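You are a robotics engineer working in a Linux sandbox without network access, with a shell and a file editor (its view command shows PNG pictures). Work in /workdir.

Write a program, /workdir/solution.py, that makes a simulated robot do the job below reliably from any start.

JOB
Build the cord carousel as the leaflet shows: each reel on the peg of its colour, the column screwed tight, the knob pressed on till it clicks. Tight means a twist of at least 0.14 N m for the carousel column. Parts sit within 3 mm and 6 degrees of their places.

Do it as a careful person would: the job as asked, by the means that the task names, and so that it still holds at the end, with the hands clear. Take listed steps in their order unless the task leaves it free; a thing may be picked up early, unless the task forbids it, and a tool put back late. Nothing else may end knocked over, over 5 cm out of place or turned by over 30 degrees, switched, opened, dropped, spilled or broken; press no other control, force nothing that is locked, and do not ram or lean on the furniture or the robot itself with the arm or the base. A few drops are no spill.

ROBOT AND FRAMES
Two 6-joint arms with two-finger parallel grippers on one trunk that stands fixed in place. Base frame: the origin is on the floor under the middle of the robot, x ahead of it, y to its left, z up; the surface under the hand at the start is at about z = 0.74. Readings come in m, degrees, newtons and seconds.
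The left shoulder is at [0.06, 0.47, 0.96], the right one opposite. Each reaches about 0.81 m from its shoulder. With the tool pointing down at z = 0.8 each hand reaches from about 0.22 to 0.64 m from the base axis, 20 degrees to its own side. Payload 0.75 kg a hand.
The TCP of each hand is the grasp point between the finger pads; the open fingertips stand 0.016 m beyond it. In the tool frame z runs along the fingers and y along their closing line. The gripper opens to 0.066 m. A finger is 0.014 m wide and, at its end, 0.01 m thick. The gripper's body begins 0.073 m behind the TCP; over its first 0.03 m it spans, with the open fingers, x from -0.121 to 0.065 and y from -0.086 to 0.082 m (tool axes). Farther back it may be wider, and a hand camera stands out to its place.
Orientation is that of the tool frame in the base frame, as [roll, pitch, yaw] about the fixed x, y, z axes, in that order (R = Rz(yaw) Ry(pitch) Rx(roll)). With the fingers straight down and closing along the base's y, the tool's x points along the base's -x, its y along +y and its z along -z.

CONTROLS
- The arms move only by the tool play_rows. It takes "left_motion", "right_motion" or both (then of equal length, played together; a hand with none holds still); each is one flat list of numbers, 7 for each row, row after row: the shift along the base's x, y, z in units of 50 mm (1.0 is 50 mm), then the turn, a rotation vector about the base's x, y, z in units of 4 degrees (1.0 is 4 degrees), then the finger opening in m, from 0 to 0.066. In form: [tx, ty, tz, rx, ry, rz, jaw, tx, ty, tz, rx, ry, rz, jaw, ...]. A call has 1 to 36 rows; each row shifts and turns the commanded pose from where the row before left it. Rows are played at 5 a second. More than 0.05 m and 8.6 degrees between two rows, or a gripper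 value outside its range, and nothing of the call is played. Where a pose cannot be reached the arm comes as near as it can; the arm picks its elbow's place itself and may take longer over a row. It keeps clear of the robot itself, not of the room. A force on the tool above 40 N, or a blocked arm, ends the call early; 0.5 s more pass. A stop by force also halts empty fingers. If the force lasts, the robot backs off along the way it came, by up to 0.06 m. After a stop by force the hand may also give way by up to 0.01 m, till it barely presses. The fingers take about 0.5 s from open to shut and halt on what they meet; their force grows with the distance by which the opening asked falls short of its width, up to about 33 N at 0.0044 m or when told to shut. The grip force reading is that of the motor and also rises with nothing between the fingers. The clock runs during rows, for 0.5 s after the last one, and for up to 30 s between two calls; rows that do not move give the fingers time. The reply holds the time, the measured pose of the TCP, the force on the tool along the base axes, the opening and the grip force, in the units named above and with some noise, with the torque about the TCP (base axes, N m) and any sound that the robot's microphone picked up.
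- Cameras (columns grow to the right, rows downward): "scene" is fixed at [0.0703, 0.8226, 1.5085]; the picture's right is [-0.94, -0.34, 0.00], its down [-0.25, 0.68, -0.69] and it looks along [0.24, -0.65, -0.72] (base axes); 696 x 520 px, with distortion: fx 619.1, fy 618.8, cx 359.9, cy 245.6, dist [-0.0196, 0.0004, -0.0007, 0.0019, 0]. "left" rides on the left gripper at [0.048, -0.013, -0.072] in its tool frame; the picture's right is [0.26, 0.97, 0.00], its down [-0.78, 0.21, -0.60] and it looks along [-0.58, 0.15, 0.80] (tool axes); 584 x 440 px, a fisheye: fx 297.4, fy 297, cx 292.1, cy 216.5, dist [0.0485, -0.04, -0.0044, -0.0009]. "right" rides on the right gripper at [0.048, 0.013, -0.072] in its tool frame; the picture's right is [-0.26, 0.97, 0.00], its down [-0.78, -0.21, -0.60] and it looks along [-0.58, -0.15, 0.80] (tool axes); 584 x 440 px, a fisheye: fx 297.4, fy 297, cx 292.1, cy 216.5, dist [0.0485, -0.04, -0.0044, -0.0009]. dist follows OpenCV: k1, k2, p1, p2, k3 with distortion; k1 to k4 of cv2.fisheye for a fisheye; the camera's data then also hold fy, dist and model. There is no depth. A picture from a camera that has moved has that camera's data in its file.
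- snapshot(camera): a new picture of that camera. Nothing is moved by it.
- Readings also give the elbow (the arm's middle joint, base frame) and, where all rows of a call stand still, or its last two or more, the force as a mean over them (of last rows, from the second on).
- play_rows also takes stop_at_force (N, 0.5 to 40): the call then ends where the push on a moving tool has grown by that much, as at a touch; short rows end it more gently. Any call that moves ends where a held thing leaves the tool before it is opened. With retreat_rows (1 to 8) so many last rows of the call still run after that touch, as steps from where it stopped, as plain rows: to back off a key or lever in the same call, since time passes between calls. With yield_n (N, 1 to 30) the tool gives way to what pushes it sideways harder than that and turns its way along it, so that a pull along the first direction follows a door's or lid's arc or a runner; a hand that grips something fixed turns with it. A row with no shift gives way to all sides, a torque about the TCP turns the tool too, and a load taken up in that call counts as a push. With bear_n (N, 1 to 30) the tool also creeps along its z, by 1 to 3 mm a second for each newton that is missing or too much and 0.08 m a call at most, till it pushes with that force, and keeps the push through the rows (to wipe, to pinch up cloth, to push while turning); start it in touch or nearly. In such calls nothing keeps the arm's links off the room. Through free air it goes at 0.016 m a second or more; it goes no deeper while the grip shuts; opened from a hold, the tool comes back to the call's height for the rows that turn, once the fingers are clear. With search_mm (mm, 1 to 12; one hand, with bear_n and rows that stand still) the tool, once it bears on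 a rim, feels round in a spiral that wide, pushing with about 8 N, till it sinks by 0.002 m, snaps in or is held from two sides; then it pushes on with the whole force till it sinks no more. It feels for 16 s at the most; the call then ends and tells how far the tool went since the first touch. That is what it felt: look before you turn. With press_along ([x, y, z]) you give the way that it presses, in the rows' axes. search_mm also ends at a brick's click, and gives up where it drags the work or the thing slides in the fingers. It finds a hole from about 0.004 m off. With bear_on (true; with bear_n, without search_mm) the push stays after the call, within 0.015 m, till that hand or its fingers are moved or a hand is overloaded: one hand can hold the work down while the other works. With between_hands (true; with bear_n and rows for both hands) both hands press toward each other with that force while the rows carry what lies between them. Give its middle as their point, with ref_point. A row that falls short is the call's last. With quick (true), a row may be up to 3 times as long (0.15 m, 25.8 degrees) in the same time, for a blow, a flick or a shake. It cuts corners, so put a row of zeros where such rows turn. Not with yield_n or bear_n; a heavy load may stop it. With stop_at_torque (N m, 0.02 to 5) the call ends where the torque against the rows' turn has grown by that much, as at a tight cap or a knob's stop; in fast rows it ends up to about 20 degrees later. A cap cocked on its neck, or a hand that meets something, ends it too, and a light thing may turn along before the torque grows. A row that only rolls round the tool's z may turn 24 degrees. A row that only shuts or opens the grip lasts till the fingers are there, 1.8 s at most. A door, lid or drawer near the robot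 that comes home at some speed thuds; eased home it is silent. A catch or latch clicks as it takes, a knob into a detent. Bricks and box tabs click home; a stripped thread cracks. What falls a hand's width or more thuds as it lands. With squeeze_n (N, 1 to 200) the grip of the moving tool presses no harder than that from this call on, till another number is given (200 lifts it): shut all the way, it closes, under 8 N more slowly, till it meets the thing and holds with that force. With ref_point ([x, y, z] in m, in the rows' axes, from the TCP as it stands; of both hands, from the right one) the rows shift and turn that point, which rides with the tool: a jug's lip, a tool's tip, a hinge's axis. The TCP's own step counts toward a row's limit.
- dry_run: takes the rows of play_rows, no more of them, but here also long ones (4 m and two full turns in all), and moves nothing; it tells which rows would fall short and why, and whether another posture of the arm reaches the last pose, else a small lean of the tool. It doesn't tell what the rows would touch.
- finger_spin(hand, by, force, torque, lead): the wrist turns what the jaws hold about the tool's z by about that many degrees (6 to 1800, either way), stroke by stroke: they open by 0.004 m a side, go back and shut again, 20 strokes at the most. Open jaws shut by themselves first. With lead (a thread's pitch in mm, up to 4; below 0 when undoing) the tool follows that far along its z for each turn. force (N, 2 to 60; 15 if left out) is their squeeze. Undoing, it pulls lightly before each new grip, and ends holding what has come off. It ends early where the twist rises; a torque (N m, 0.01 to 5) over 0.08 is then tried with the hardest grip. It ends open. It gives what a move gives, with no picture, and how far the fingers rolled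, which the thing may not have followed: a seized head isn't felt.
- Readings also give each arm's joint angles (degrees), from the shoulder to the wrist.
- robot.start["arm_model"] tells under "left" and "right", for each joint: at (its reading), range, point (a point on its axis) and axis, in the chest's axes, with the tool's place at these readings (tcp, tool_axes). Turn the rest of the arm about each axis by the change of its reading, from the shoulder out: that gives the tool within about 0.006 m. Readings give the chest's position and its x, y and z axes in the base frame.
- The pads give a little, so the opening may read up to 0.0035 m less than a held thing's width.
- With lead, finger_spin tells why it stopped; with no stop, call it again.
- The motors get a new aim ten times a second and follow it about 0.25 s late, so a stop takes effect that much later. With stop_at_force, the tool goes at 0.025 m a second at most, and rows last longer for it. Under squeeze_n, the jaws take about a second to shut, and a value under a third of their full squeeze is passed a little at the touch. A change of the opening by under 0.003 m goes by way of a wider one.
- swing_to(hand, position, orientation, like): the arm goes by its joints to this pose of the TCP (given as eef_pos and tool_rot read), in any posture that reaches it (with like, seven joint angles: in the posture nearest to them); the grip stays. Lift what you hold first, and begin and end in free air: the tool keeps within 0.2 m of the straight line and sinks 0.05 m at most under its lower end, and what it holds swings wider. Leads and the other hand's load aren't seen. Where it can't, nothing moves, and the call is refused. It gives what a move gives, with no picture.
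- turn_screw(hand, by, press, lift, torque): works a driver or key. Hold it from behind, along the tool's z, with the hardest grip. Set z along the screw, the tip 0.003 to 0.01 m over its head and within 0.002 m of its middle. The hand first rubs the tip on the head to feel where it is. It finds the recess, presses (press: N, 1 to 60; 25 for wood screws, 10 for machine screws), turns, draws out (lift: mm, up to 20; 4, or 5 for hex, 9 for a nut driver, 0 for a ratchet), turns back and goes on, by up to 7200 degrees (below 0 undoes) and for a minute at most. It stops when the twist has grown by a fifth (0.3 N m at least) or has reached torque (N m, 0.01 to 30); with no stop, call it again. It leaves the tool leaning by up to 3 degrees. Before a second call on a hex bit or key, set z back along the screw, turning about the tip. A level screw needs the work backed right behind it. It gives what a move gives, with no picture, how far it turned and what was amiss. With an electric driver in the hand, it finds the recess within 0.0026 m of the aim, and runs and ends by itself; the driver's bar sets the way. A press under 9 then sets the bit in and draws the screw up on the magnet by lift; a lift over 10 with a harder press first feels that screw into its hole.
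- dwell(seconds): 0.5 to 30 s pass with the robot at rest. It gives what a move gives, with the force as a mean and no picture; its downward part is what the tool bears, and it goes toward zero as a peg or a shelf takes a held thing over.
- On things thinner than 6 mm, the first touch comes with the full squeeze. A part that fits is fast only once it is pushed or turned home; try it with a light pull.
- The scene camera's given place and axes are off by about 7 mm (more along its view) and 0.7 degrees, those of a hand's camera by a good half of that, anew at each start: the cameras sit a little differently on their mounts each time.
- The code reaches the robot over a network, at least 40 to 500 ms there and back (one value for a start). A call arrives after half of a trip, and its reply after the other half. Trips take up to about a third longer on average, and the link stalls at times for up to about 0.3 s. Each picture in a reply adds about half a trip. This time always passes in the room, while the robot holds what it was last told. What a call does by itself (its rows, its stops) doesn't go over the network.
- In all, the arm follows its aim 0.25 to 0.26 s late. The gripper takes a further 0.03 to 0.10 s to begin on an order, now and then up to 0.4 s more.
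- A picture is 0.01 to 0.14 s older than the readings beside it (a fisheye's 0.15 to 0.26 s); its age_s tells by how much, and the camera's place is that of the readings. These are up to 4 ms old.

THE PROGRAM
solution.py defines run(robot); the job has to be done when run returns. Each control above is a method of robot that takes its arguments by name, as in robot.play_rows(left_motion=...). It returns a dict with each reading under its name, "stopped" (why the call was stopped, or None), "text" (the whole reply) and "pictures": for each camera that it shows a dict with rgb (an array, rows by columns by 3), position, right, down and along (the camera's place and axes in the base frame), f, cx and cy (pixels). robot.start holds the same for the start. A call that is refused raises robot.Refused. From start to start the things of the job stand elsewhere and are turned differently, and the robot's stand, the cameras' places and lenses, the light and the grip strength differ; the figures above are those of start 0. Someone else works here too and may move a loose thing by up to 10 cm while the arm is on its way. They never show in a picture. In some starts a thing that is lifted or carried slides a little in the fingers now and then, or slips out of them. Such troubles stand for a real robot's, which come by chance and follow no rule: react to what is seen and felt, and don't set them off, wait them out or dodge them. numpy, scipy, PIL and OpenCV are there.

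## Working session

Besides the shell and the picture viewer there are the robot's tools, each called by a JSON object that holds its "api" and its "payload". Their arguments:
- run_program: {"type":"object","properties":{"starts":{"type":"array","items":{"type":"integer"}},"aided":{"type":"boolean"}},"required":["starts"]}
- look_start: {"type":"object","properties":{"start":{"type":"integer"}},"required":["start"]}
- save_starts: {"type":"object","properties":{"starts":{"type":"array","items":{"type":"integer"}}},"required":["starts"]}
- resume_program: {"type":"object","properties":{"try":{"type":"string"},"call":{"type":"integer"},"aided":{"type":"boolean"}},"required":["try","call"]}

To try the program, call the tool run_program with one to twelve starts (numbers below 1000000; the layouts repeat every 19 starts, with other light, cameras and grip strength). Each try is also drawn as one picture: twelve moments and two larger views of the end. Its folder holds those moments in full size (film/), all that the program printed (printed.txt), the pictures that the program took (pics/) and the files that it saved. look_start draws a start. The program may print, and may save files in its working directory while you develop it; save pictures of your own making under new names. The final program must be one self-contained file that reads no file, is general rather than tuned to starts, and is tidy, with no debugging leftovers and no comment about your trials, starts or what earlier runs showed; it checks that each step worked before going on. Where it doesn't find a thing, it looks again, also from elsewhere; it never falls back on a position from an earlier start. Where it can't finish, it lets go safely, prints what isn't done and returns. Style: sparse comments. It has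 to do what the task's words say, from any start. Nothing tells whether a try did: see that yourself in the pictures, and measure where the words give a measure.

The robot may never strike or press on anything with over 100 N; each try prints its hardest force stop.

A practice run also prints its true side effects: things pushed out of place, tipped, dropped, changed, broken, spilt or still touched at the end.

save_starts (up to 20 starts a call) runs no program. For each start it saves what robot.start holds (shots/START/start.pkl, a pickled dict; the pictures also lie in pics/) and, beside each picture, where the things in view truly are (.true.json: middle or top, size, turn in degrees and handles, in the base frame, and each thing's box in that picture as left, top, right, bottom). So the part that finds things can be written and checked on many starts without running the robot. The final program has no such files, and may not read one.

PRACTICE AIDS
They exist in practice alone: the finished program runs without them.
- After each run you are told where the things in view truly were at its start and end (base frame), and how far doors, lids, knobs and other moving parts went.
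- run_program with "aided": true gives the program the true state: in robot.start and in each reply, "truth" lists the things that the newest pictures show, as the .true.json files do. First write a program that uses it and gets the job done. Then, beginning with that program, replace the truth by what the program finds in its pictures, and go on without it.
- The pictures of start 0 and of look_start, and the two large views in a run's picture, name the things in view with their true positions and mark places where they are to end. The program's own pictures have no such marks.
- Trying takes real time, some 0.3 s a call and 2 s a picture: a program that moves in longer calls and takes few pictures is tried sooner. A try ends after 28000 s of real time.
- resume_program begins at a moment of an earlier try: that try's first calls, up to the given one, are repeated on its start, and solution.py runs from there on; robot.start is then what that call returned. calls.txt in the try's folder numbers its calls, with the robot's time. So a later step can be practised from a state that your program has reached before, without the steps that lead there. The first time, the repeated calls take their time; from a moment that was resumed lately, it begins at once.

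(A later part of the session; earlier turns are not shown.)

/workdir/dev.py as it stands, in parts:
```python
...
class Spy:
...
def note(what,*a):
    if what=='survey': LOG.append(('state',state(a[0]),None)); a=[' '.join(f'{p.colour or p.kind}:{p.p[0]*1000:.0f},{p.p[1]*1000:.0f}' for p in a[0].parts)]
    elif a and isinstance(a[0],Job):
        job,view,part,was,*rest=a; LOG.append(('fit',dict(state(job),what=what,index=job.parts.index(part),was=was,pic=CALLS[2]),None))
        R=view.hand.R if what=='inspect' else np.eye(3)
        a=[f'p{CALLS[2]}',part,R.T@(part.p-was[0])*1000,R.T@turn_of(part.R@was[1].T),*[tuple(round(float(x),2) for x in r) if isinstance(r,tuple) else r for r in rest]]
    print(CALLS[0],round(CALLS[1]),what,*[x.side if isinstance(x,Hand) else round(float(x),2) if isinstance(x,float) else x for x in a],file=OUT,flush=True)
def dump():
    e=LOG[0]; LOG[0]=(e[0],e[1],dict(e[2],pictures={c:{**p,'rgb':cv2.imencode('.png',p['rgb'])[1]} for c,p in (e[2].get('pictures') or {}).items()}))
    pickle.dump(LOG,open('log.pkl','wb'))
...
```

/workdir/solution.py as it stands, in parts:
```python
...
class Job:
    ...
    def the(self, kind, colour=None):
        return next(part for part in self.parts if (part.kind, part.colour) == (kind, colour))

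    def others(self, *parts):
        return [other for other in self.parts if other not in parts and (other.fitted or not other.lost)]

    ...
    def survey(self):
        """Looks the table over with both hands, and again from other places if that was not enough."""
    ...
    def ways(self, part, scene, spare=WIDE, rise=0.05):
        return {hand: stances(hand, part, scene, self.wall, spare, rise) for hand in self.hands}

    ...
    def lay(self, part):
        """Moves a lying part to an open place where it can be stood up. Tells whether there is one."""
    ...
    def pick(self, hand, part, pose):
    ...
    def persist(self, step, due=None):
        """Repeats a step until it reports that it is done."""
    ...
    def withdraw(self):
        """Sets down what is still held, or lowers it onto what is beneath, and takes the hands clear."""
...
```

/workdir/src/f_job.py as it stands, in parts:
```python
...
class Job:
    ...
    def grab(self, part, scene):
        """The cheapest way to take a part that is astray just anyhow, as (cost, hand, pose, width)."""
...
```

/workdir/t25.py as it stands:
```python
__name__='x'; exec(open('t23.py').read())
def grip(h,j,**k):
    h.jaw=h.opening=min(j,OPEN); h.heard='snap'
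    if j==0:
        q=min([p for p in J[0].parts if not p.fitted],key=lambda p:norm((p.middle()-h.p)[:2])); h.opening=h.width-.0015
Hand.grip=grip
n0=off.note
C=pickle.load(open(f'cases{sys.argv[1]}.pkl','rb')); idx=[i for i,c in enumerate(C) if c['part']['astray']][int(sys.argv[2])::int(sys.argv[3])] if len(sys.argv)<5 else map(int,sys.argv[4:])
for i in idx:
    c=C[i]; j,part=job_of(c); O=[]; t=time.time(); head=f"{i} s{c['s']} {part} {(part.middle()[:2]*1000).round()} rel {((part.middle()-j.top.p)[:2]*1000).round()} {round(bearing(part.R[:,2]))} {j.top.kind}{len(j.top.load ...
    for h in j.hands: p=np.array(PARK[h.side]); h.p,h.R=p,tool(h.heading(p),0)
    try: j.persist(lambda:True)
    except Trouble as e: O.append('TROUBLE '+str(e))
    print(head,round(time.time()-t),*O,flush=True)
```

```bash
cd /workdir; export OMP_NUM_THREADS=1; (sh -c "python t21.py 0 > o0.txt 2>&1; python t25.py 0 1 4 > m1.txt 2>&1" &) ; (sh -c "python t21.py 1 > o1.txt 2>&1; python t25.py 1 1 4 > m2.txt 2>&1" &); for f in x9 x10 x11 x12; do echo "== $f"; cat $f.py; done
```

```text
== x9
real_run=run
def run(robot):
    global read_scene
    robot=Spy(robot); seed=int(robot.start['left_eef_pos'][0]*1e4); plain=read_scene; n=[0]; fails=1+seed%2; note('drop','fails',fails)
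    def rs(*a):
        n[0]+=1
        if n[0]<=fails: raise Trouble('injected')
        return plain(*a)
    read_scene=rs
    lower=Job.lower; m=[0]
    def low(self,hand,R):
        m[0]+=1
        if m[0] in(2,3,4): return False
        if m[0]==6: raise Trouble('injected')
        return lower(self,hand,R)
    Job.lower=low
    try: real_run(robot)
    finally: dump()
== x10
def exile(job,part):
    for hand in job.hands[::-1] if part.p[1]<0 else job.hands:
      for a in (45,40,50,35,30,25,20,15,10,5,0):
        for d in (.732,.725):
            p=np.r_[(hand.shoulder+d*rz(hand.sign*a)[:,0])[:2],TABLE]
            if p[0]>.67 or min(norm(p-h.shoulder*[1,1,0]-TABLE*UP) for h in job.hands)<d-.001 and a>40 or any(norm(p-o.p)<o.radius+part.radius+.04 for o in job.others(part)): continue
            wall=job.wall; job.wall=max(wall,p[0]+part.radius+.01)
            there=part.placed(p); plan=pairing(job.ways(part,job.parts),job.ways(there,job.others(part)+[there]))
            if plan and plan[2]>=42:
                note('drop','exile',str(part),p*1000,d,plan[1],plan[2]); job.relay(part,(0,there,[],plan)); return True
            job.wall=wall
    return True
def run(robot):
    robot=Spy(robot); job=Job(robot)
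    try:
        job.survey()
        for part in (job.the('ring'),job.the('knob'),job.the('reel','red')): job.persist(lambda:exile(job,part))
        job.build(); print('done')
    except Trouble as e: print('TROUBLE',e)
    except Exception: print(traceback.format_exc()[-600:])
    finally: job.withdraw(); dump()
== x11
def run(robot):
    robot=Spy(robot); job=Job(robot); restore(job,'025_start123',197)
    L=[e for e in pickle.load(open('/workdir/runs/025_start123/log.pkl','rb')) if e[0] not in('fit','state')]
    hand=job.active=job.hands[1]; part=job.the('reel','pink'); at,depth=job.seat(part)
    R=job.ways(part.placed(at),job.others(part),LOOSE,depth+.02)[hand][30][1][1]
    hand.read(L[196][2]); hand.take(part); hand.read(robot.start); hand.jaw=0; hand.resync()
    try:
        job.inspect(job.look(hand),hand)
        try: job.insert(hand,R)
        except Setback as s: note('setback',str(s))
        job.steps=job.steps[:2]; job.build(); print('done')
    except Trouble as e: print('TROUBLE',e)
    except Exception: print(traceback.format_exc()[-600:])
    finally: job.withdraw(); dump()
== x12
def run(robot):
    robot=Spy(robot); job=Job(robot); restore(job,'025_start131',74)
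    L=[e for e in pickle.load(open('/workdir/runs/025_start131/log.pkl','rb')) if e[0] not in('fit','state')]
    hand=job.active=job.hands[0]; part=job.the('ring'); at,depth=job.seat(part)
    hand.read(L[66][2]); R=hand.R; hand.read(L[73][2]); hand.take(part); hand.jaw=0
    k=L[72][1]; p,A=np.array(k['position']),Rotation.from_euler('xyz',k['orientation'],degrees=True).as_matrix()
    for r in np.reshape(L[73][1]['left_motion'],(-1,7)): p=p+r[:3]*.05; A=turn(r[3:6]*4)@A
    hand.aim=p,A
    try:
        note('threaded',job.threaded(part)); note('second',job.lower(hand,R)); job.confirm(job.let_go(hand,at[2]),part,1.5,2)
    except Exception: print(traceback.format_exc()[-600:])
    finally: job.withdraw(); dump()
```

```bash
cd /workdir; cat > x13.py <<'E'
def topple(job,part):
    if part.astray: return True
    W=job.ways(part,job.parts); o=[(W[h][t][0],h,W[h][t][1]) for h in W for t in (42,47,52,-42) if t in W[h]]
    if not o: note('drop','cannot topple',str(part)); return True
    _,hand,pose=min(o,key=lambda x:x[0]); job.pick(hand,part,pose); job.lay(hand); return True
def run(robot):
    global grabs
    robot=Spy(robot); job=Job(robot); plain=grabs; seed=int(robot.start['left_eef_pos'][0]*1e4)
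    try:
        job.survey()
        for part,kinds in ((job.the('column'),[(1,0),(1,1)]),(job.the('knob'),[(1,0),(0,1)]),(job.the('reel','teal'),[(0,1),(1,0)])):
            try:
                topple(job,part)
                for k,under in kinds:
                    if not part.astray: break
                    def some(q):
                        w,poses=plain(q)[k]
                        return [(w,[(p,R) for p,R in poses if not under or R[:,2]@q.R[:,2]>.4])]
                    grabs=some; cost,hand,pose,width=job.grab(part,job.others()); grabs=plain
                    note('drop',str(part),k,under,round(cost,1),hand,width)
                    if hand: job.pick(hand,part,pose,width); job.lay(hand)
            except Setback as s: note('setback',str(s))
            job.persist(lambda:True)
        print('done')
    except Trouble as e: print('TROUBLE',e)
    except Exception: print(traceback.format_exc()[-600:])
    finally: job.withdraw(); dump()
E
cat src/*.py dev.py x13.py > solution.py
```

```text
(no output)
```

{"api": "run_program", "payload": {"starts": [1,6,12,15]}}

```text
start 1: the program ran to its end; ended at 162 s after 66 calls; force stops 0; side effects: none; picture: runs/033_start1/film.png
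truly, at the start (base frame, m): carousel foot middle [0.424, 0.082, 0.775], turned -89.0 degrees; thrust ring middle [0.297, 0.001, 0.745], turned 82.0 degrees; large turntable middle [0.545, 0.31, 0.757], turned -70.0 degrees; satin cord reel middle [0.273, -0.202, 0.763], turned 155.0 degrees; satin cord reel middle [0.326, 0.234, 0.763], turned -39.0 degrees; satin cord reel middle [0.327, 0.443, 0.763], turned -60.0 degrees; satin cord reel middle [0.427, -0.286, 0.763], turned -40.0 degrees; satin cord reel middle [0.395, 0.32, 0.763], turned 70.0 degrees; small turntable middle [0.573, -0.182, 0.757], turned -94.0 degrees; satin cord reel middle [0.408, -0.183, 0.763], turned 172.0 degrees; satin cord reel middle [0.439, 0.485, 0.763], turned -18.0 degrees; satin cord reel middle [0.34, -0.09, 0.763], turned 140.0 degrees; satin cord reel middle [0.304, 0.358, 0.763], turned 30.0 degrees; satin cord reel middle [0.314, -0.301, 0.763], turned -61.0 degrees; carousel column middle [0.615, -0.012, 0.787], turned -134.0 degrees; carousel knob middle [0.633, 0.145, 0.761], turned 4.0 degrees
truly, at the end (base frame, m): carousel foot middle [0.424, 0.082, 0.775], turned -89.0 degrees; thrust ring middle [0.297, 0.001, 0.745], turned 82.0 degrees; large turntable middle [0.545, 0.31, 0.757], turned -70.0 degrees; satin cord reel middle [0.273, -0.202, 0.763], turned 155.0 degrees; satin cord reel middle [0.326, 0.234, 0.763], turned -39.0 degrees; satin cord reel middle [0.327, 0.443, 0.763], turned -60.0 degrees; satin cord reel middle [0.427, -0.286, 0.763], turned -40.0 degrees; satin cord reel middle [0.395, 0.32, 0.763], turned 70.0 degrees; small turntable middle [0.573, -0.182, 0.757], turned -94.0 degrees; satin cord reel middle [0.408, -0.183, 0.763],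 turned 172.0 degrees; satin cord reel middle [0.439, 0.485, 0.763], turned -18.0 degrees; satin cord reel middle [0.34, -0.09, 0.763], turned 140.0 degrees; satin cord reel middle [0.304, 0.358, 0.763], turned 30.0 degrees; satin cord reel middle [0.314, -0.301, 0.763], turned -61.0 degrees; carousel column middle [0.611, -0.014, 0.787], turned -134.0 degrees; carousel knob middle [0.633, 0.145, 0.761], turned 4.0 degrees
TROUBLE there is no room to put the column down

start 6: the program ran to its end; ended at 153 s after 64 calls; force stops 0; side effects: none; picture: runs/033_start6/film.png
truly, at the start (base frame, m): carousel foot middle [0.41, 0.05, 0.775], turned -90.0 degrees; thrust ring middle [0.636, 0.139, 0.745], turned 32.0 degrees; large turntable middle [0.569, 0.371, 0.757], turned -174.0 degrees; satin cord reel middle [0.391, -0.111, 0.763], turned -145.0 degrees; satin cord reel middle [0.403, 0.221, 0.763], turned -127.0 degrees; satin cord reel middle [0.289, 0.342, 0.763], turned 19.0 degrees; satin cord reel middle [0.379, -0.264, 0.763], turned 39.0 degrees; satin cord reel middle [0.263, 0.01, 0.763], turned -153.0 degrees; small turntable middle [0.571, -0.193, 0.757], turned -51.0 degrees; satin cord reel middle [0.312, 0.185, 0.763], turned 28.0 degrees; satin cord reel middle [0.402, 0.379, 0.763], turned -19.0 degrees; satin cord reel middle [0.262, -0.258, 0.763], turned 51.0 degrees; satin cord reel middle [0.303, 0.439, 0.763], turned -59.0 degrees; satin cord reel middle [0.37, -0.363, 0.763], turned 95.0 degrees; carousel column middle [0.547, 0.041, 0.787], turned -153.0 degrees; carousel knob middle [0.491, 0.202, 0.761], turned -138.0 degrees
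truly, at the end (base frame, m): carousel foot middle [0.41, 0.05, 0.775], turned -90.0 degrees; thrust ring middle [0.636, 0.139, 0.745], turned 32.0 degrees; large turntable middle [0.569, 0.371, 0.757], turned -174.0 degrees; satin cord reel middle [0.391, -0.111, 0.763], turned -145.0 degrees; satin cord reel middle [0.403, 0.221, 0.763], turned -127.0 degrees; satin cord reel middle [0.379, -0.264, 0.763], turned 39.0 degrees; satin cord reel middle [0.263, 0.01, 0.763], turned -153.0 degrees; small turntable middle [0.571, -0.193, 0.757], turned -51.0 degrees; satin cord reel middle [0.312, 0.185, 0.763], turned 28.0 degrees; satin cord reel middle [0.402, 0.379, 0.763], turned -19.0 degrees; satin cord reel middle [0.262, -0.258, 0.763], turned 51.0 degrees; satin cord reel middle [0.303, 0.439, 0.763], turned -59.0 degrees; satin cord reel middle [0.37, -0.363, 0.763], turned 95.0 degrees; carousel column middle [0.568, 0.037, 0.787], turned -105.0 degrees; carousel knob middle [0.491, 0.202, 0.761], turned -138.0 degrees
TROUBLE there is no room to put the column down

start 12: the program ran to its end; ended at 147 s after 66 calls; force stops 0; side effects: none; picture: runs/033_start12/film.png
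truly, at the start (base frame, m): carousel foot middle [0.396, 0.136, 0.775], turned -97.0 degrees; thrust ring middle [0.533, 0.073, 0.745], turned -52.0 degrees; large turntable middle [0.548, 0.369, 0.757], turned -1.0 degrees; satin cord reel middle [0.24, 0.197, 0.763], turned 118.0 degrees; satin cord reel middle [0.26, 0.288, 0.763], turned -62.0 degrees; satin cord reel middle [0.264, 0.467, 0.763], turned -168.0 degrees; satin cord reel middle [0.514, -0.226, 0.763], turned -33.0 degrees; satin cord reel middle [0.399, 0.543, 0.763], turned -109.0 degrees; small turntable middle [0.414, -0.075, 0.757], turned -96.0 degrees; satin cord reel middle [0.371, 0.326, 0.763], turned 56.0 degrees; satin cord reel middle [0.366, 0.455, 0.763], turned -65.0 degrees; satin cord reel middle [0.37, -0.279, 0.763], turned -128.0 degrees; satin cord reel middle [0.261, 0.385, 0.763], turned 27.0 degrees; satin cord reel middle [0.253, -0.001, 0.763], turned 139.0 degrees; carousel column middle [0.613, 0.151, 0.787], turned 25.0 degrees; carousel knob middle [0.543, 0.201, 0.761], turned -106.0 degrees
truly, at the end (base frame, m): carousel foot middle [0.396, 0.136, 0.775], turned -97.0 degrees; thrust ring middle [0.533, 0.073, 0.745], turned -52.0 degrees; large turntable middle [0.548, 0.369, 0.757], turned -1.0 degrees; satin cord reel middle [0.24, 0.197, 0.763], turned 118.0 degrees; satin cord reel middle [0.26, 0.288, 0.763], turned -62.0 degrees; satin cord reel middle [0.264, 0.467, 0.763], turned -168.0 degrees; satin cord reel middle [0.514, -0.226, 0.763], turned -33.0 degrees; satin cord reel middle [0.399, 0.543, 0.763], turned -109.0 degrees; small turntable middle [0.414, -0.075, 0.757], turned -96.0 degrees; satin cord reel middle [0.371, 0.326, 0.763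], turned 56.0 degrees; satin cord reel middle [0.366, 0.455, 0.763], turned -65.0 degrees; satin cord reel middle [0.37, -0.279, 0.763], turned -128.0 degrees; satin cord reel middle [0.261, 0.385, 0.763], turned 27.0 degrees; satin cord reel middle [0.253, -0.001, 0.763], turned 139.0 degrees; carousel column middle [0.605, 0.151, 0.787], turned 25.0 degrees; carousel knob middle [0.543, 0.201, 0.761], turned -106.0 degrees
TROUBLE there is no room to put the column down

start 15: the program ran to its end; ended at 145 s after 65 calls; force stops 0; side effects: none; picture: runs/033_start15/film.png
truly, at the start (base frame, m): carousel foot middle [0.41, 0.15, 0.775], turned -90.0 degrees; thrust ring middle [0.524, 0.104, 0.745], turned -94.0 degrees; large turntable middle [0.503, 0.377, 0.757], turned -92.0 degrees; satin cord reel middle [0.293, -0.092, 0.763], turned -151.0 degrees; satin cord reel middle [0.336, 0.292, 0.763], turned -164.0 degrees; satin cord reel middle [0.294, 0.54, 0.763], turned -173.0 degrees; satin cord reel middle [0.375, -0.146, 0.763], turned 174.0 degrees; satin cord reel middle [0.287, 0.154, 0.763], turned -160.0 degrees; small turntable middle [0.562, -0.152, 0.757], turned -3.0 degrees; satin cord reel middle [0.409, 0.019, 0.763], turned -3.0 degrees; satin cord reel middle [0.41, 0.563, 0.763], turned -169.0 degrees; satin cord reel middle [0.485, 0.008, 0.763], turned -8.0 degrees; satin cord reel middle [0.331, 0.438, 0.763], turned -37.0 degrees; satin cord reel middle [0.29, 0.002, 0.763], turned -176.0 degrees; carousel column middle [0.539, 0.212, 0.787], turned 180.0 degrees; carousel knob middle [0.599, 0.068, 0.761], turned 5.0 degrees
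truly, at the end (base frame, m): carousel foot middle [0.41, 0.15, 0.775], turned -90.0 degrees; thrust ring middle [0.524, 0.104, 0.745], turned -94.0 degrees; large turntable middle [0.503, 0.377, 0.757], turned -92.0 degrees; satin cord reel middle [0.293, -0.092, 0.763], turned -151.0 degrees; satin cord reel middle [0.336, 0.292, 0.763], turned -164.0 degrees; satin cord reel middle [0.375, -0.146, 0.763], turned 174.0 degrees; satin cord reel middle [0.287, 0.154, 0.763], turned -160.0 degrees; small turntable middle [0.562, -0.152, 0.757], turned -3.0 degrees; satin cord reel middle [0.409, 0.019, 0.763], turned -3.0 degrees; satin cord reel middle [0.41, 0.563, 0.763], turned -169.0 degrees; satin cord reel middle [0.485, 0.008, 0.763], turned -8.0 degrees; satin cord reel middle [0.331, 0.438, 0.763], turned -37.0 degrees; satin cord reel middle [0.29, 0.002, 0.763], turned -176.0 degrees; carousel column middle [0.552, 0.214, 0.787], turned 180.0 degrees; carousel knob middle [0.599, 0.068, 0.761], turned 5.0 degrees
TROUBLE there is no room to put the column down
```

```bash
cd /workdir; sed -i 's/for t in (42,47,52,-42) if/for t in (52,-42) if/; s/o=\[(W\[h\]\[t\]\[0\],h/o=[(W[h][t][0]+5*(t>0),h/' x13.py; cat src/*.py dev.py x13.py > solution.py; cut -c1-260 o0.txt o1.txt
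```

```text
0 104 rin:l0 [gre 0 l0] [blu 0 l0] lar:l0 red:l8 ora:l0 yel:l0 pin:r36(12.3) [pin 0 r0] pin:l0 whi:l0 col:l0 S:l0/280 sma:r30 gre:l0 tea:l0 blu:l8 pur:l0 bla:l16 kno:l23
2 104 rin:l0 lar:l0 red:r0 ora:l-10 yel:l16 pin:r0 whi:l8 [gre 1 r0] col:r8 S:l0/280 sma:r0 gre:r0 tea:l0 blu:r30 pur:l16 bla:r8 kno:l16
4 215 rin:l0 [col 0 l0] lar:l0 red:r8 ora:l0 yel:l8 pin:r16 whi:l0 col:l0 S:l0/280 sma:r8 gre:l16 tea:l8 blu:r30 pur:l0 bla:r0 kno:l23
6 91 rin:l23 [whi 0 r0] lar:l0 red:l23 ora:l0 yel:l0 pin:r8 whi:l8 [col 3 l23] col:l0 S:l0/280 sma:r23 gre:l8 tea:l16 blu:r36(10.7) [blu 0 r0] blu:l8 pur:l0 bla:r16 kno:l0
8 90 rin:l8 [ora 2 l-20] lar:l0 red:r16 ora:l0 yel:l-20 pin:r0 whi:l0 col:l47(12.5) S:l0/280 sma:r16 gre:r16 tea:l8 blu:r23 pur:l-10 bla:r16 kno:l23
1 81 rin:l0 lar:l0 red:r23 ora:l0 yel:l8 pin:- [pin 0 r0] pin:l0 whi:l0 col:r42(10.5) S:l0/280 sma:r30 gre:r16 tea:l8 blu:l16 pur:l0 bla:r36(11.6) [bla 0 r0] bla:l8 kno:l23
3 103 rin:l8 [ora 0 l0] lar:l0 red:l16 ora:l0 yel:l0 pin:r36(7.5) whi:l0 col:l0 S:l0/280 sma:l42(10.8) [sma 4 r16] sma:l16 gre:l0 tea:l0 blu:r52(15.4) [blu 0 r0] blu:l0 pur:l0 bla:l8 kno:l30
5 244 rin:l0 [ora 0 l0] lar:l0 red:l16 ora:l0 yel:l0 pin:r16 whi:l0 [col 4 l23] col:l0 S:l0/280 sma:r30 gre:l8 tea:l8 blu:l47(13.8) [blu 1 r8] blu:l0 pur:l0 bla:r16 kno:l36(7.8)
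7 110 rin:l42(13.1) [ora 0 l0] [bla 1 l-10] lar:l0 red:r23 ora:l0 yel:l0 pin:l16 whi:l8 col:l30 S:l0/280 sma:r42(11.2) [sma 7 r16] sma:l23 gre:l-10 tea:l0 blu:l0 pur:l0 bla:l0 kno:l30
9 96 rin:l8 [kno 8 l30] lar:l8 red:r8 ora:l23 yel:l8 pin:r36(7.1) whi:l0 col:r30 S:l0/280 sma:r30 gre:l23 tea:l8 blu:r23 pur:l23 bla:- [bla 4 r0] bla:l23 kno:l8
```

{"api": "run_program", "payload": {"starts": [6,12,15]}}

```text
start 6: the program ran to its end; ended at 803 s after 183 calls; force stops 0; side effects: none; picture: runs/034_start6/film.png
truly, at the start (base frame, m): carousel foot middle [0.41, 0.05, 0.775], turned -90.0 degrees; thrust ring middle [0.636, 0.139, 0.745], turned 32.0 degrees; large turntable middle [0.569, 0.371, 0.757], turned -174.0 degrees; satin cord reel middle [0.391, -0.111, 0.763], turned -145.0 degrees; satin cord reel middle [0.403, 0.221, 0.763], turned -127.0 degrees; satin cord reel middle [0.289, 0.342, 0.763], turned 19.0 degrees; satin cord reel middle [0.379, -0.264, 0.763], turned 39.0 degrees; satin cord reel middle [0.263, 0.01, 0.763], turned -153.0 degrees; small turntable middle [0.571, -0.193, 0.757], turned -51.0 degrees; satin cord reel middle [0.312, 0.185, 0.763], turned 28.0 degrees; satin cord reel middle [0.402, 0.379, 0.763], turned -19.0 degrees; satin cord reel middle [0.262, -0.258, 0.763], turned 51.0 degrees; satin cord reel middle [0.303, 0.439, 0.763], turned -59.0 degrees; satin cord reel middle [0.37, -0.363, 0.763], turned 95.0 degrees; carousel column middle [0.547, 0.041, 0.787], turned -153.0 degrees; carousel knob middle [0.491, 0.202, 0.761], turned -138.0 degrees
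truly, at the end (base frame, m): carousel foot middle [0.41, 0.05, 0.775], turned -90.0 degrees; thrust ring middle [0.636, 0.139, 0.745], turned 32.0 degrees; large turntable middle [0.603, 0.409, 0.757], turned 173.0 degrees; satin cord reel middle [0.391, -0.111, 0.763], turned -145.0 degrees; satin cord reel middle [0.403, 0.221, 0.763], turned -127.0 degrees; satin cord reel middle [0.289, 0.342, 0.763], turned 19.0 degrees; satin cord reel middle [0.379, -0.264, 0.763], turned 39.0 degrees; satin cord reel middle [0.263, 0.01, 0.763], turned -153.0 degrees; small turntable middle [0.571, -0.193, 0.757], turned -51.0 degrees; satin cord reel middle [0.312, 0.185, 0.763], turned 28.0 degrees; satin cord reel middle [0.378, 0.386, 0.763], turned -14.0 degrees; satin cord reel middle [0.262, -0.258, 0.763], turned 51.0 degrees; satin cord reel middle [0.303, 0.439, 0.763], turned -59.0 degrees; satin cord reel middle [0.37, -0.363, 0.763], turned 95.0 degrees; carousel column middle [0.335, 0.272, 0.787], turned 103.0 degrees; carousel knob middle [0.429, 0.396, 0.757], turned -96.0 degrees
TROUBLE too many setbacks

start 12: the program ran to its end; ended at 461 s after 220 calls; force stops 0; side effects: none; picture: runs/034_start12/film.png
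truly, at the start (base frame, m): carousel foot middle [0.396, 0.136, 0.775], turned -97.0 degrees; thrust ring middle [0.533, 0.073, 0.745], turned -52.0 degrees; large turntable middle [0.548, 0.369, 0.757], turned -1.0 degrees; satin cord reel middle [0.24, 0.197, 0.763], turned 118.0 degrees; satin cord reel middle [0.26, 0.288, 0.763], turned -62.0 degrees; satin cord reel middle [0.264, 0.467, 0.763], turned -168.0 degrees; satin cord reel middle [0.514, -0.226, 0.763], turned -33.0 degrees; satin cord reel middle [0.399, 0.543, 0.763], turned -109.0 degrees; small turntable middle [0.414, -0.075, 0.757], turned -96.0 degrees; satin cord reel middle [0.371, 0.326, 0.763], turned 56.0 degrees; satin cord reel middle [0.366, 0.455, 0.763], turned -65.0 degrees; satin cord reel middle [0.37, -0.279, 0.763], turned -128.0 degrees; satin cord reel middle [0.261, 0.385, 0.763], turned 27.0 degrees; satin cord reel middle [0.253, -0.001, 0.763], turned 139.0 degrees; carousel column middle [0.613, 0.151, 0.787], turned 25.0 degrees; carousel knob middle [0.543, 0.201, 0.761], turned -106.0 degrees
truly, at the end (base frame, m): carousel foot middle [0.396, 0.136, 0.775], turned -97.0 degrees; thrust ring middle [0.533, 0.073, 0.745], turned -52.0 degrees; large turntable middle [0.549, 0.37, 0.757], turned -1.0 degrees; satin cord reel middle [0.24, 0.197, 0.763], turned 118.0 degrees; satin cord reel middle [0.26, 0.288, 0.763], turned -62.0 degrees; satin cord reel middle [0.264, 0.467, 0.763], turned -168.0 degrees; satin cord reel middle [0.514, -0.226, 0.763], turned -33.0 degrees; satin cord reel middle [0.399, 0.543, 0.763], turned -109.0 degrees; small turntable middle [0.414, -0.075, 0.757], turned -96.0 degrees; satin cord reel middle [0.371, 0.326, 0.763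], turned 56.0 degrees; satin cord reel middle [0.349, 0.437, 0.763], turned -39.0 degrees; satin cord reel middle [0.37, -0.279, 0.763], turned -128.0 degrees; satin cord reel middle [0.261, 0.385, 0.763], turned 27.0 degrees; satin cord reel middle [0.253, -0.001, 0.763], turned 139.0 degrees; carousel column middle [0.474, 0.51, 0.787], turned 20.0 degrees; carousel knob middle [0.407, 0.384, 0.761], turned 79.0 degrees
done

start 15: the program ran to its end; ended at 418 s after 181 calls; force stops 0; side effects: none; picture: runs/034_start15/film.png
truly, at the start (base frame, m): carousel foot middle [0.41, 0.15, 0.775], turned -90.0 degrees; thrust ring middle [0.524, 0.104, 0.745], turned -94.0 degrees; large turntable middle [0.503, 0.377, 0.757], turned -92.0 degrees; satin cord reel middle [0.293, -0.092, 0.763], turned -151.0 degrees; satin cord reel middle [0.336, 0.292, 0.763], turned -164.0 degrees; satin cord reel middle [0.294, 0.54, 0.763], turned -173.0 degrees; satin cord reel middle [0.375, -0.146, 0.763], turned 174.0 degrees; satin cord reel middle [0.287, 0.154, 0.763], turned -160.0 degrees; small turntable middle [0.562, -0.152, 0.757], turned -3.0 degrees; satin cord reel middle [0.409, 0.019, 0.763], turned -3.0 degrees; satin cord reel middle [0.41, 0.563, 0.763], turned -169.0 degrees; satin cord reel middle [0.485, 0.008, 0.763], turned -8.0 degrees; satin cord reel middle [0.331, 0.438, 0.763], turned -37.0 degrees; satin cord reel middle [0.29, 0.002, 0.763], turned -176.0 degrees; carousel column middle [0.539, 0.212, 0.787], turned 180.0 degrees; carousel knob middle [0.599, 0.068, 0.761], turned 5.0 degrees
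truly, at the end (base frame, m): thrust ring middle [0.524, 0.104, 0.745], turned -94.0 degrees; large turntable middle [0.465, 0.424, 0.757], turned -92.0 degrees; satin cord reel middle [0.293, -0.092, 0.763], turned -151.0 degrees; satin cord reel middle [0.336, 0.292, 0.763], turned -164.0 degrees; satin cord reel middle [0.294, 0.54, 0.763], turned -173.0 degrees; satin cord reel middle [0.375, -0.146, 0.763], turned 174.0 degrees; small turntable middle [0.562, -0.152, 0.757], turned -3.0 degrees; satin cord reel middle [0.409, 0.019, 0.763], turned -3.0 degrees; satin cord reel middle [0.391, 0.556, 0.763], turned -164.0 degrees; satin cord reel middle [0.485, 0.008, 0.763], turned -8.0 degrees; satin cord reel middle [0.331, 0.438, 0.763], turned -37.0 degrees; satin cord reel middle [0.29, 0.002, 0.763], turned -176.0 degrees; carousel column middle [0.283, 0.358, 0.787], turned -55.0 degrees; carousel knob middle [0.554, 0.232, 0.761], turned -71.0 degrees
done
```

```bash
cd /workdir; for s in 6 12 15; do echo == $s; grep -v -E " (grasp|set) " runs/034_start$s/notes.txt | tail -n +2 | sed 's/; the commanded pose.*//' | awk '{ if ($3=="inspect") {n=split($0,a,"("); split(a[2],b,","); print a[1] b[1] b[2]} else print}' | cut -c1-120 | head -75; done
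```

```text
== 6
51 126 sight p23 column [-0.5  0.4  0. ] [0. 0. 0.] (0.7, 103.0)
53 128 sight p24 column [0.1 0.2 0. ] [0. 0. 0.] (0.76, 104.0)
56 132 shut left 10.6
58 134 inspect p25 column [ 0.7  0.9 -0.3] [0.2 0.5 0.1] 0.65 0.65)
58 134 lay column left [522.3 252.1 757. ] 180/6
61 147 inspect p26 column [-0.2  0.5  0.6] [-0.2 -0.3 -0.1] 0.64 0.57)
66 153 sight p27 column [ 2.6  0.4 -4.9] [ 2.5  5.2 -0.1] (0.66, 123.0)
66 153 drop column 1 0 5.3 left 0.03
67 156 ! play_rows None left hand out of reach, approached as far as the arm can: row 6 (row 6: the arm can't take that 
68 157 setback the left arm was held up: out of reach
68 157 relay column 9.8 [336. 272. 740.] [] left -42
70 161 sight p28 column [ 0.3  0.2 -0.2] [0.  0.  0.1] (0.65, 141.0)
72 163 sight p29 column [-0.   0.3  0.2] [0.1 0.2 0.2] (0.69, 97.0)
74 166 shut left 10.0
76 168 inspect p30 column [ 0.5  2.  -0.3] [-0.4 -0.5 -0.4] 0.56 0.51
78 176 inspect p31 column [0.2 0.4 0. ] [0.  0.3 0. ] 0.64 0.6)
83 182 sight p32 column [ 0.6 -0.2  0. ] [0. 0. 0.] (0.66, 94.0)
85 190 sight p33 knob [-0.8  0.3  0. ] [0. 0. 0.] (0.81, 64.0)
87 193 sight p34 knob [1.1 0.3 0. ] [0. 0. 0.] (0.7, 86.0)
88 195 shut left 32.1
90 196 inspect p35 knob [ 2.3 -0.1 -1.5] [0.  0.6 0. ] 0.79 0.75)
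90 196 lay knob left [540.2 143.9 755.6] 140/6
92 206 inspect p36 knob [ 0.8  0.3 -0.2] [0.2 0.1 0.2] 0.69 0.58)
100 216 sight p37 knob [-1.8 -1.6 -0.2] [1.1 0.4 2.6] (0.79, 85.0)
100 216 drop knob 1 0 0.7 left 0.05
102 222 sight p38 knob [ 0.2 -1.  -0.8] [0.6 0.2 0.4] (0.82, 82.0)
104 224 sight p39 knob [-0.2 -0.2  0.5] [-0.6 -0.2 -0.2] (0.81, 115.0)
105 226 shut left 41.3
107 228 inspect p40 knob [ 0.1 -1.2 -0.2] [-0.  -0.7 -0. ] 0.79 0.75)
107 228 lay knob left [534.7 226.4 755.6] 180/6
109 234 inspect p41 knob [-0.8 -0.2 -0. ] [-0.  -0.6 -0. ] 0.73 0.68)
117 243 sight p42 knob [ 0.7  1.  -0.6] [0.8 1.5 0.7] (0.81, 82.0)
117 243 drop knob 0 1 inf None None
117 243 relay knob 13.1 [480. 200. 740.] [] left -42
119 267 sight p43 knob [-0.6  0.7 -0.1] [-0.6 -1.3 -0.4] (0.72, 88.0)
121 269 sight p44 knob [ 0.   0.2 -1. ] [0.6 1.3 0.5] (0.77, 86.0)
124 274 shut left 32.7
126 275 inspect p45 knob [-7.5  6.3  3.9] [  0.5 -10.4   0.5] 0.04 0.1
127 279 ! play_rows None left hand out of reach, approached as far as the arm can: row 9 (row 9: joint 4 at its end (1 i
128 280 setback the left arm was held up: out of reach
128 280 lay knob left [487.5 216.4 755.6] 140/6
129 302 ! play_rows None left hand out of reach, approached as far as the arm can: row 7 (row 7: joint 4, 6 at its end (
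130 303 setback the left arm was held up: out of reach
130 303 lay knob left [552.5 208.1 755.6] 180/7
131 322 ! play_rows None left hand out of reach, approached as far as the arm can: row 2 (row 2: joint 4 at its end (1 i
132 323 setback the left arm was held up: out of reach
132 323 lay knob left [552.5 208.1 755.6] 180/7
133 343 ! play_rows None left hand out of reach, approached as far as the arm can: row 2 (row 2: joint 4 at its end (1 i
134 344 setback the left arm was held up: out of reach
134 344 lay knob left [487.5 216.4 755.6] 140/6
135 364 ! play_rows None left hand out of reach, approached as far as the arm can: row 3 (row 3: joint 4, 6 at its end (
136 365 setback the left arm was held up: out of reach
136 365 lay knob left [505.2 198.3 755.6] 140/6
137 386 ! play_rows None left hand out of reach, approached as far as the arm can: row 1 (row 1: joint 4, 6 at its end (
138 387 setback the left arm was held up: out of reach
138 387 lay knob left [534.7 226.4 755.6] 180/6
139 406 ! play_rows None left hand out of reach, approached as far as the arm can: row 2 (row 2: joint 4, 6 at its end (
140 407 setback the left arm was held up: out of reach
140 407 lay knob left [552.5 208.1 755.6] 180/7
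141 426 ! play_rows None left hand out of reach, approached as far as the arm can: row 2 (row 2: joint 4, 6 at its end (
142 427 setback the left arm was held up: out of reach
142 427 lay knob left [534.7 226.4 755.6] 180/6
143 446 ! play_rows None left hand out of reach, approached as far as the arm can: row 2 (row 2: joint 4, 6 at its end (
144 447 setback the left arm was held up: out of reach
144 447 lay knob left [534.7 226.4 755.6] 180/6
145 465 ! play_rows None left hand out of reach, approached as far as the arm can: row 2 (row 2: joint 4, 6 at its end (
146 466 setback the left arm was held up: out of reach
146 466 lay knob left [534.7 226.4 755.6] 180/6
147 486 ! play_rows None left hand out of reach, approached as far as the arm can: row 2 (row 2: joint 4, 6 at its end (
148 487 setback the left arm was held up: out of reach
148 487 lay knob left [534.7 226.4 755.6] 180/6
149 507 ! play_rows None left hand out of reach, approached as far as the arm can: row 2 (row 2: joint 4, 6 at its end (
150 508 setback the left arm was held up: out of reach
150 508 lay knob left [505.8 216.5 755.6] 140/7
151 530 ! play_rows None left hand out of reach, approached as far as the arm can: row 1 (row 1: joint 4, 6 at its end (
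== 12
51 123 sight p23 column [-0.6 -0.   0. ] [0. 0. 0.] (0.72, 104.0)
53 125 sight p24 column [ 0.2 -0.1  0. ] [0. 0. 0.] (0.73, 104.0)
56 129 shut left 10.5
58 130 inspect p25 column [ 1.  -0.5  0.6] [0.3 0.2 0.3] 0.56 0.54
58 130 lay column left [507.4 283.1 757. ] -140/6
61 145 inspect p26 column [ 0.6  0.1 -0. ] [-0.3  0.  -0.3] 0.59 0.58
66 152 sight p27 column [-0.3  0.7  4.6] [ 0.9 -3.7 -0.8] (0.61, 151.0)
66 152 drop column 1 0 3.2 left 0.03
68 156 sight p28 column [-0.4  0.2  0.5] [ 0.1 -0.2 -0.1] (0.66, 165.0)
70 158 sight p29 column [-0.   0.2  0. ] [-0.   0.2  0.1] (0.65, 226.0)
71 160 shut left 29.1
73 162 inspect p30 column [ 0.2  2.1 -0.2] [ 0.   0.1 -1.1] 0.65 0.61)
73 162 lay column left [489.6 282.3 757. ] -140/6
75 176 inspect p31 column [-0.1  0.   0.2] [-0.  -0.1  0.3] 0.58 0.54
80 183 sight p32 column [1.8 0.9 0.4] [ 0.6 -2.9 -0.9] (0.69, 177.0)
80 183 drop column 1 1 3.3 left 0.03
82 187 sight p33 column [-1.9 -0.1 -2.2] [-1.3  6.5 -0.3] (0.77, 149.0)
84 189 sight p34 column [-0.1  0.  -0.1] [-0.1  0.3  0. ] (0.75, 196.0)
87 193 shut left 29.1
89 194 inspect p35 column [ 0.5 -0.4  0.1] [-0.1  0.1  0.3] 0.81 0.77)
89 194 lay column left [532.5 519.5 757. ] -40/9
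91 216 inspect p36 column [-0.1  0.5  0.2] [ 0.   0.1 -0. ] 0.77 0.73)
96 222 sight p37 column [ 0.7  0.3 -2.4] [-2.5  2.8  0.1] (0.81, 151.0)
96 222 relay column 10.9 [480. 506. 740.] [] left -42
98 228 sight p38 column [-0.  -0.5 -0.3] [-0.2  0.2 -0.1] (0.68, 142.0)
100 230 sight p39 column [ 0.1  0.2 -0. ] [-0.2  0.2  0.2] (0.76, 111.0)
102 233 shut left 10.6
104 235 inspect p40 column [-0.7 -0.3  0.1] [ 0.6 -0.5  0.6] 0.68 0.64)
106 240 inspect p41 column [-0.7 -0.1  0.5] [-0.1 -0.1 -0.1] 0.67 0.63)
111 246 sight p42 column [0.  0.5 0. ] [0. 0. 0.] (0.59, 93.0)
114 258 sight p43 knob [0.3 0.1 0. ] [0. 0. 0.] (0.77, 64.0)
116 260 sight p44 knob [-0.7 -0.6  0. ] [0. 0. 0.] (0.77, 88.0)
118 262 shut left 32.2
120 264 inspect p45 knob [ 1.8 -0.2 -0.4] [0.  1.6 0. ] 0.8 0.77)
120 264 lay knob left [558.  125.9 755.6] 140/6
122 273 inspect p46 knob [ 0.7 -0.   0.7] [-0.2  0.9 -0.1] 0.79 0.75)
130 282 sight p47 knob [-0.4  0.  -0.4] [ 1.5  0.5 -0.1] (0.79, 86.0)
130 282 drop knob 1 0 1.2 left 0.05
132 288 sight p48 knob [ 0.3 -1.5 -0.3] [-0.2 -0.1  0.2] (0.83, 88.0)
134 290 sight p49 knob [-0.1  0.  -0.1] [-0.5 -0.2 -0.2] (0.81, 120.0)
136 293 shut left 41.2
138 295 inspect p50 knob [ 0.3 -0.4 -1.1] [0. 0. 0.] 0.79 0.75)
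138 295 lay knob left [552.2 189.6 755.6] 180/7
140 300 inspect p51 knob [-0.4  0.4  0.2] [-0. -1. -0.] 0.77 0.74)
148 309 sight p52 knob [-1.2 -3.1  0.1] [ 0.2  0.3 -0.1] (0.82, 83.0)
148 309 drop knob 0 1 inf None None
148 309 relay knob 12.2 [408. 380. 740.] [] left -42
150 332 sight p53 knob [-1.1  0.8 -0.3] [0.4 0.7 0.2] (0.79, 88.0)
152 334 sight p54 knob [ 1.1  0.5 -1.7] [1.1 1.8 1.6] (0.83, 87.0)
154 337 shut left 32.0
156 339 inspect p55 knob [-0.4 -2.8 -0.2] [ 0.1 -0.5  0.1] 0.68 0.74)
158 346 inspect p56 knob [0.4 0.4 0.1] [-0.2  1.7 -0.2] 0.79 0.76)
166 355 sight p57 knob [0.3 0.4 0. ] [0. 0. 0.] (0.82, 63.0)
168 362 sight p58 teal reel [ 0.2 -0.   0. ] [0. 0. 0.] (0.79, 165.0)
170 364 sight p59 teal reel [0.  0.1 0. ] [0. 0. 0.] (0.81, 149.0)
173 368 shut left 47.9
175 370 inspect p60 teal reel [-0.3  1.8 -1.4] [-0.6 -1.5 -0.6] 0.73 0.67)
175 370 lay teal reel left [554.3 207.2 763.5] 180/7
177 378 inspect p61 teal reel [0.4 0.4 0.4] [-0.2  0.1 -0.2] 0.52 0.47
185 388 sight p62 teal reel [-0.6 -2.6 -1.7] [ 1.4  2.6 -0.3] (0.67, 189.0)
185 388 drop teal reel 0 1 inf None None
185 388 drop teal reel 1 0 1.7 left 0.05
187 396 sight p63 teal reel [-1.1 -0.6 -1.7] [-0.2 -0.4 -0.4] (0.72, 154.0)
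189 398 sight p64 teal reel [ 1.5 -0.4  1.7] [-1.3 -2.4  1.3] (0.63, 199.0)
192 402 shut left 44.8
194 404 inspect p65 teal reel [ 0.2  0.3 -0.7] [ 0.   2.4 -0. ] 0.56 0.52
194 404 lay teal reel left [627.1 226.9 763.5] 180/7
196 411 inspect p66 teal reel [0.1 0.4 0.5] [-0.   0.5  0. ] 0.58 0.54
201 417 sight p67 teal reel [ 1.7  6.1 -0. ] [0.3 0.8 2.1] (0.41, 159.0)
201 417 relay teal reel 12.2 [354. 434. 740.] [] left -42
203 430 sight p68 teal reel [0.4 4.1 1.6] [-0.2 -0.5 -2.2] (0.65, 199.0)
205 432 sight p69 teal reel [-0.3  0.1  1.3] [-0.9 -2.1 -0.2] (0.6, 145.0)
208 436 shut left 46.8
210 438 inspect p70 teal reel [-0.6  0.   0.2] [-0.4 -0.7 -0.4] 0.53 0.48
212 446 inspect p71 teal reel [-0.2  0.5 -0.5] [-0.5 -0.1 -0.5] 0.69 0.65)
== 15
52 125 sight p23 column [-0.2 -0.2  0. ] [0. 0. 0.] (0.68, 101.0)
54 127 sight p24 column [ 0.6 -0.1  0. ] [0. 0. 0.] (0.72, 100.0)
55 128 shut left 10.8
57 130 inspect p25 column [0. 0. 0.] [-0.2  0.  -0.1] 0.58 0.56
57 130 lay column left [627.8 121.5 757. ] 180/7
60 143 inspect p26 column [ 0.5 -0.4 -0.3] [ 0.2 -0.2  0.2] 0.56 0.56
68 153 sight p27 column [-4.1 -3.9 -4.6] [ 1.9  2.9 -2.2] (0.24, 150.0)
68 153 setback the column is not where it should be
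74 163 find column [(-0.03, array([771.1, 137.6, 740. ])), (-0.31, array([721.1,  16.5, 740. ])), (-0.31, array([524.3, 
74 163 hunt 0.67 [588.9 136.  757.5] 84.65
80 201 close 0.66 [589.  136.2 757.4] 84.76
80 201 found p33 column [-1.  -4.5 13.1] [0. 0. 0.] 84.78 True
80 201 relay column 10.3 [282. 362. 740.] [] left -42
82 231 sight p34 column [-0.1 -0.3  0.5] [ 0.1  0.1 -0.1] (0.75, 143.0)
84 233 sight p35 column [ 0.1  0.1 -0.1] [0.1 0.2 0.1] (0.76, 97.0)
85 235 shut left 10.6
87 237 inspect p36 column [-0.8 -0.7 -0.2] [ 0.2 -1.2  0.2] 0.62 0.58)
89 244 inspect p37 column [-0.3  0.9 -0.4] [-0.4  0.2 -0.4] 0.71 0.69)
94 250 sight p38 column [-0.2 -0.4  0. ] [0. 0. 0.] (0.66, 97.0)
96 256 sight p39 knob [-0.3  0.3  0. ] [0. 0. 0.] (0.79, 97.0)
98 258 sight p40 knob [0.3 0.1 0. ] [0. 0. 0.] (0.7, 126.0)
100 261 shut left 32.2
102 262 inspect p41 knob [ 0.2 -0.5 -2.4] [ 0.1  2.4 -0.1] 0.71 0.67)
102 262 lay knob left [489.5 273.2 755.6] -40/7
104 270 inspect p42 knob [-0.2  0.3 -0.5] [-0.  -0.5  0. ] 0.7 0.67)
112 279 sight p43 knob [ 6.4 -0.1 -2.7] [-0.6 -0.2 -1.6] (0.76, 67.0)
112 279 drop knob 1 0 2.3 left 0.05
114 285 sight p44 knob [-0.8  0.4 -0.3] [1.7 0.7 1.5] (0.83, 86.0)
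114 285 sight p44 large turntable [0.3 3.8 0. ] [  0.   0. -11.] (0.06, 312.0)
114 285 setback something near the knob has been moved
120 296 find large turntable [(0.83, array([464.5, 426.6, 740. ])), (0.07, array([816. , 257.2, 740. ]))]
120 296 found p47 large turntable [-37.8  47.7  -0. ] [0. 0. 0.] 0.0 False
120 296 relay knob 16.1 [552. 236. 740.] [] left 52
122 308 sight p48 knob [ 0.2  0.  -1.4] [ 0.  -0.   0.2] (0.81, 80.0)
124 310 sight p49 knob [ 0.3 -0.1  0.6] [-0.8 -0.3 -0.4] (0.79, 97.0)
127 314 shut left 32.5
129 316 inspect p50 knob [-0.9  0.5  1.1] [-0.3 -0.2  0.4] 0.73 0.69)
131 321 inspect p51 knob [ 1.4 -0.7 -1.4] [ 0.7  2.5 -0.9] 0.63 0.65)
136 326 sight p52 knob [ 1.4 -2.1  0. ] [0. 0. 0.] (0.84, 90.0)
138 334 sight p53 teal reel [0.4 0.1 0. ] [0. 0. 0.] (0.81, 161.0)
140 336 sight p54 teal reel [-0.5  0.   0. ] [0. 0. 0.] (0.7, 156.0)
141 338 shut left 48.0
143 339 inspect p55 teal reel [-0.7 -1.5 -1.7] [ 0.1 -2.2  0.1] 0.68 0.62)
143 339 lay teal reel left [519.  262.5 763.5] 180/6
145 347 inspect p56 teal reel [0.6 0.3 1.2] [0.2 0.8 0.2] 0.58 0.54
150 354 sight p57 teal reel [ 0.9  0.3 -1.7] [0.9 2.  1.4] (0.63, 198.0)
150 354 drop teal reel 0 1 inf None None
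150 354 drop teal reel 1 0 1.6 left 0.05
152 362 sight p58 teal reel [-0.5 -1.2 -2.3] [-0.4 -0.8 -0.8] (0.72, 157.0)
154 364 sight p59 teal reel [ 1.6 -0.8  1.4] [-1.1 -2.6  1. ] (0.66, 209.0)
155 366 shut left 44.6
157 367 inspect p60 teal reel [ 0.5  0.5 -1.3] [ 0.  -1.8  0. ] 0.59 0.56
157 367 lay teal reel left [502.  296.6 763.5] -140/6
159 376 inspect p61 teal reel [-1.2  0.7  1.4] [-0.  -1.2 -0. ] 0.53 0.51
164 383 sight p62 teal reel [-0.4  0.4  0.5] [ 0.5 -1.6 -0.5] (0.75, 161.0)
164 383 relay teal reel 11.9 [390. 560. 740.] [] left -42
166 392 sight p63 teal reel [-1.3 -0.3  1.8] [-0.6  2.1 -1.7] (0.66, 203.0)
168 394 sight p64 teal reel [-0.2  0.7  1.9] [ 0.8 -2.8  0.9] (0.54, 155.0)
169 396 shut left 48.1
171 398 inspect p65 teal reel [-0.7 -1.6 -0.9] [-0.  -0.7 -0. ] 0.49 0.46
173 406 inspect p66 teal reel [-0.7  0.  -0.8] [-0.2 -0.6 -0.2] 0.78 0.74)
180 414 sight p67 teal reel [-0.6 -1.5  0. ] [0. 0. 0.] (0.58, 179.0)
```

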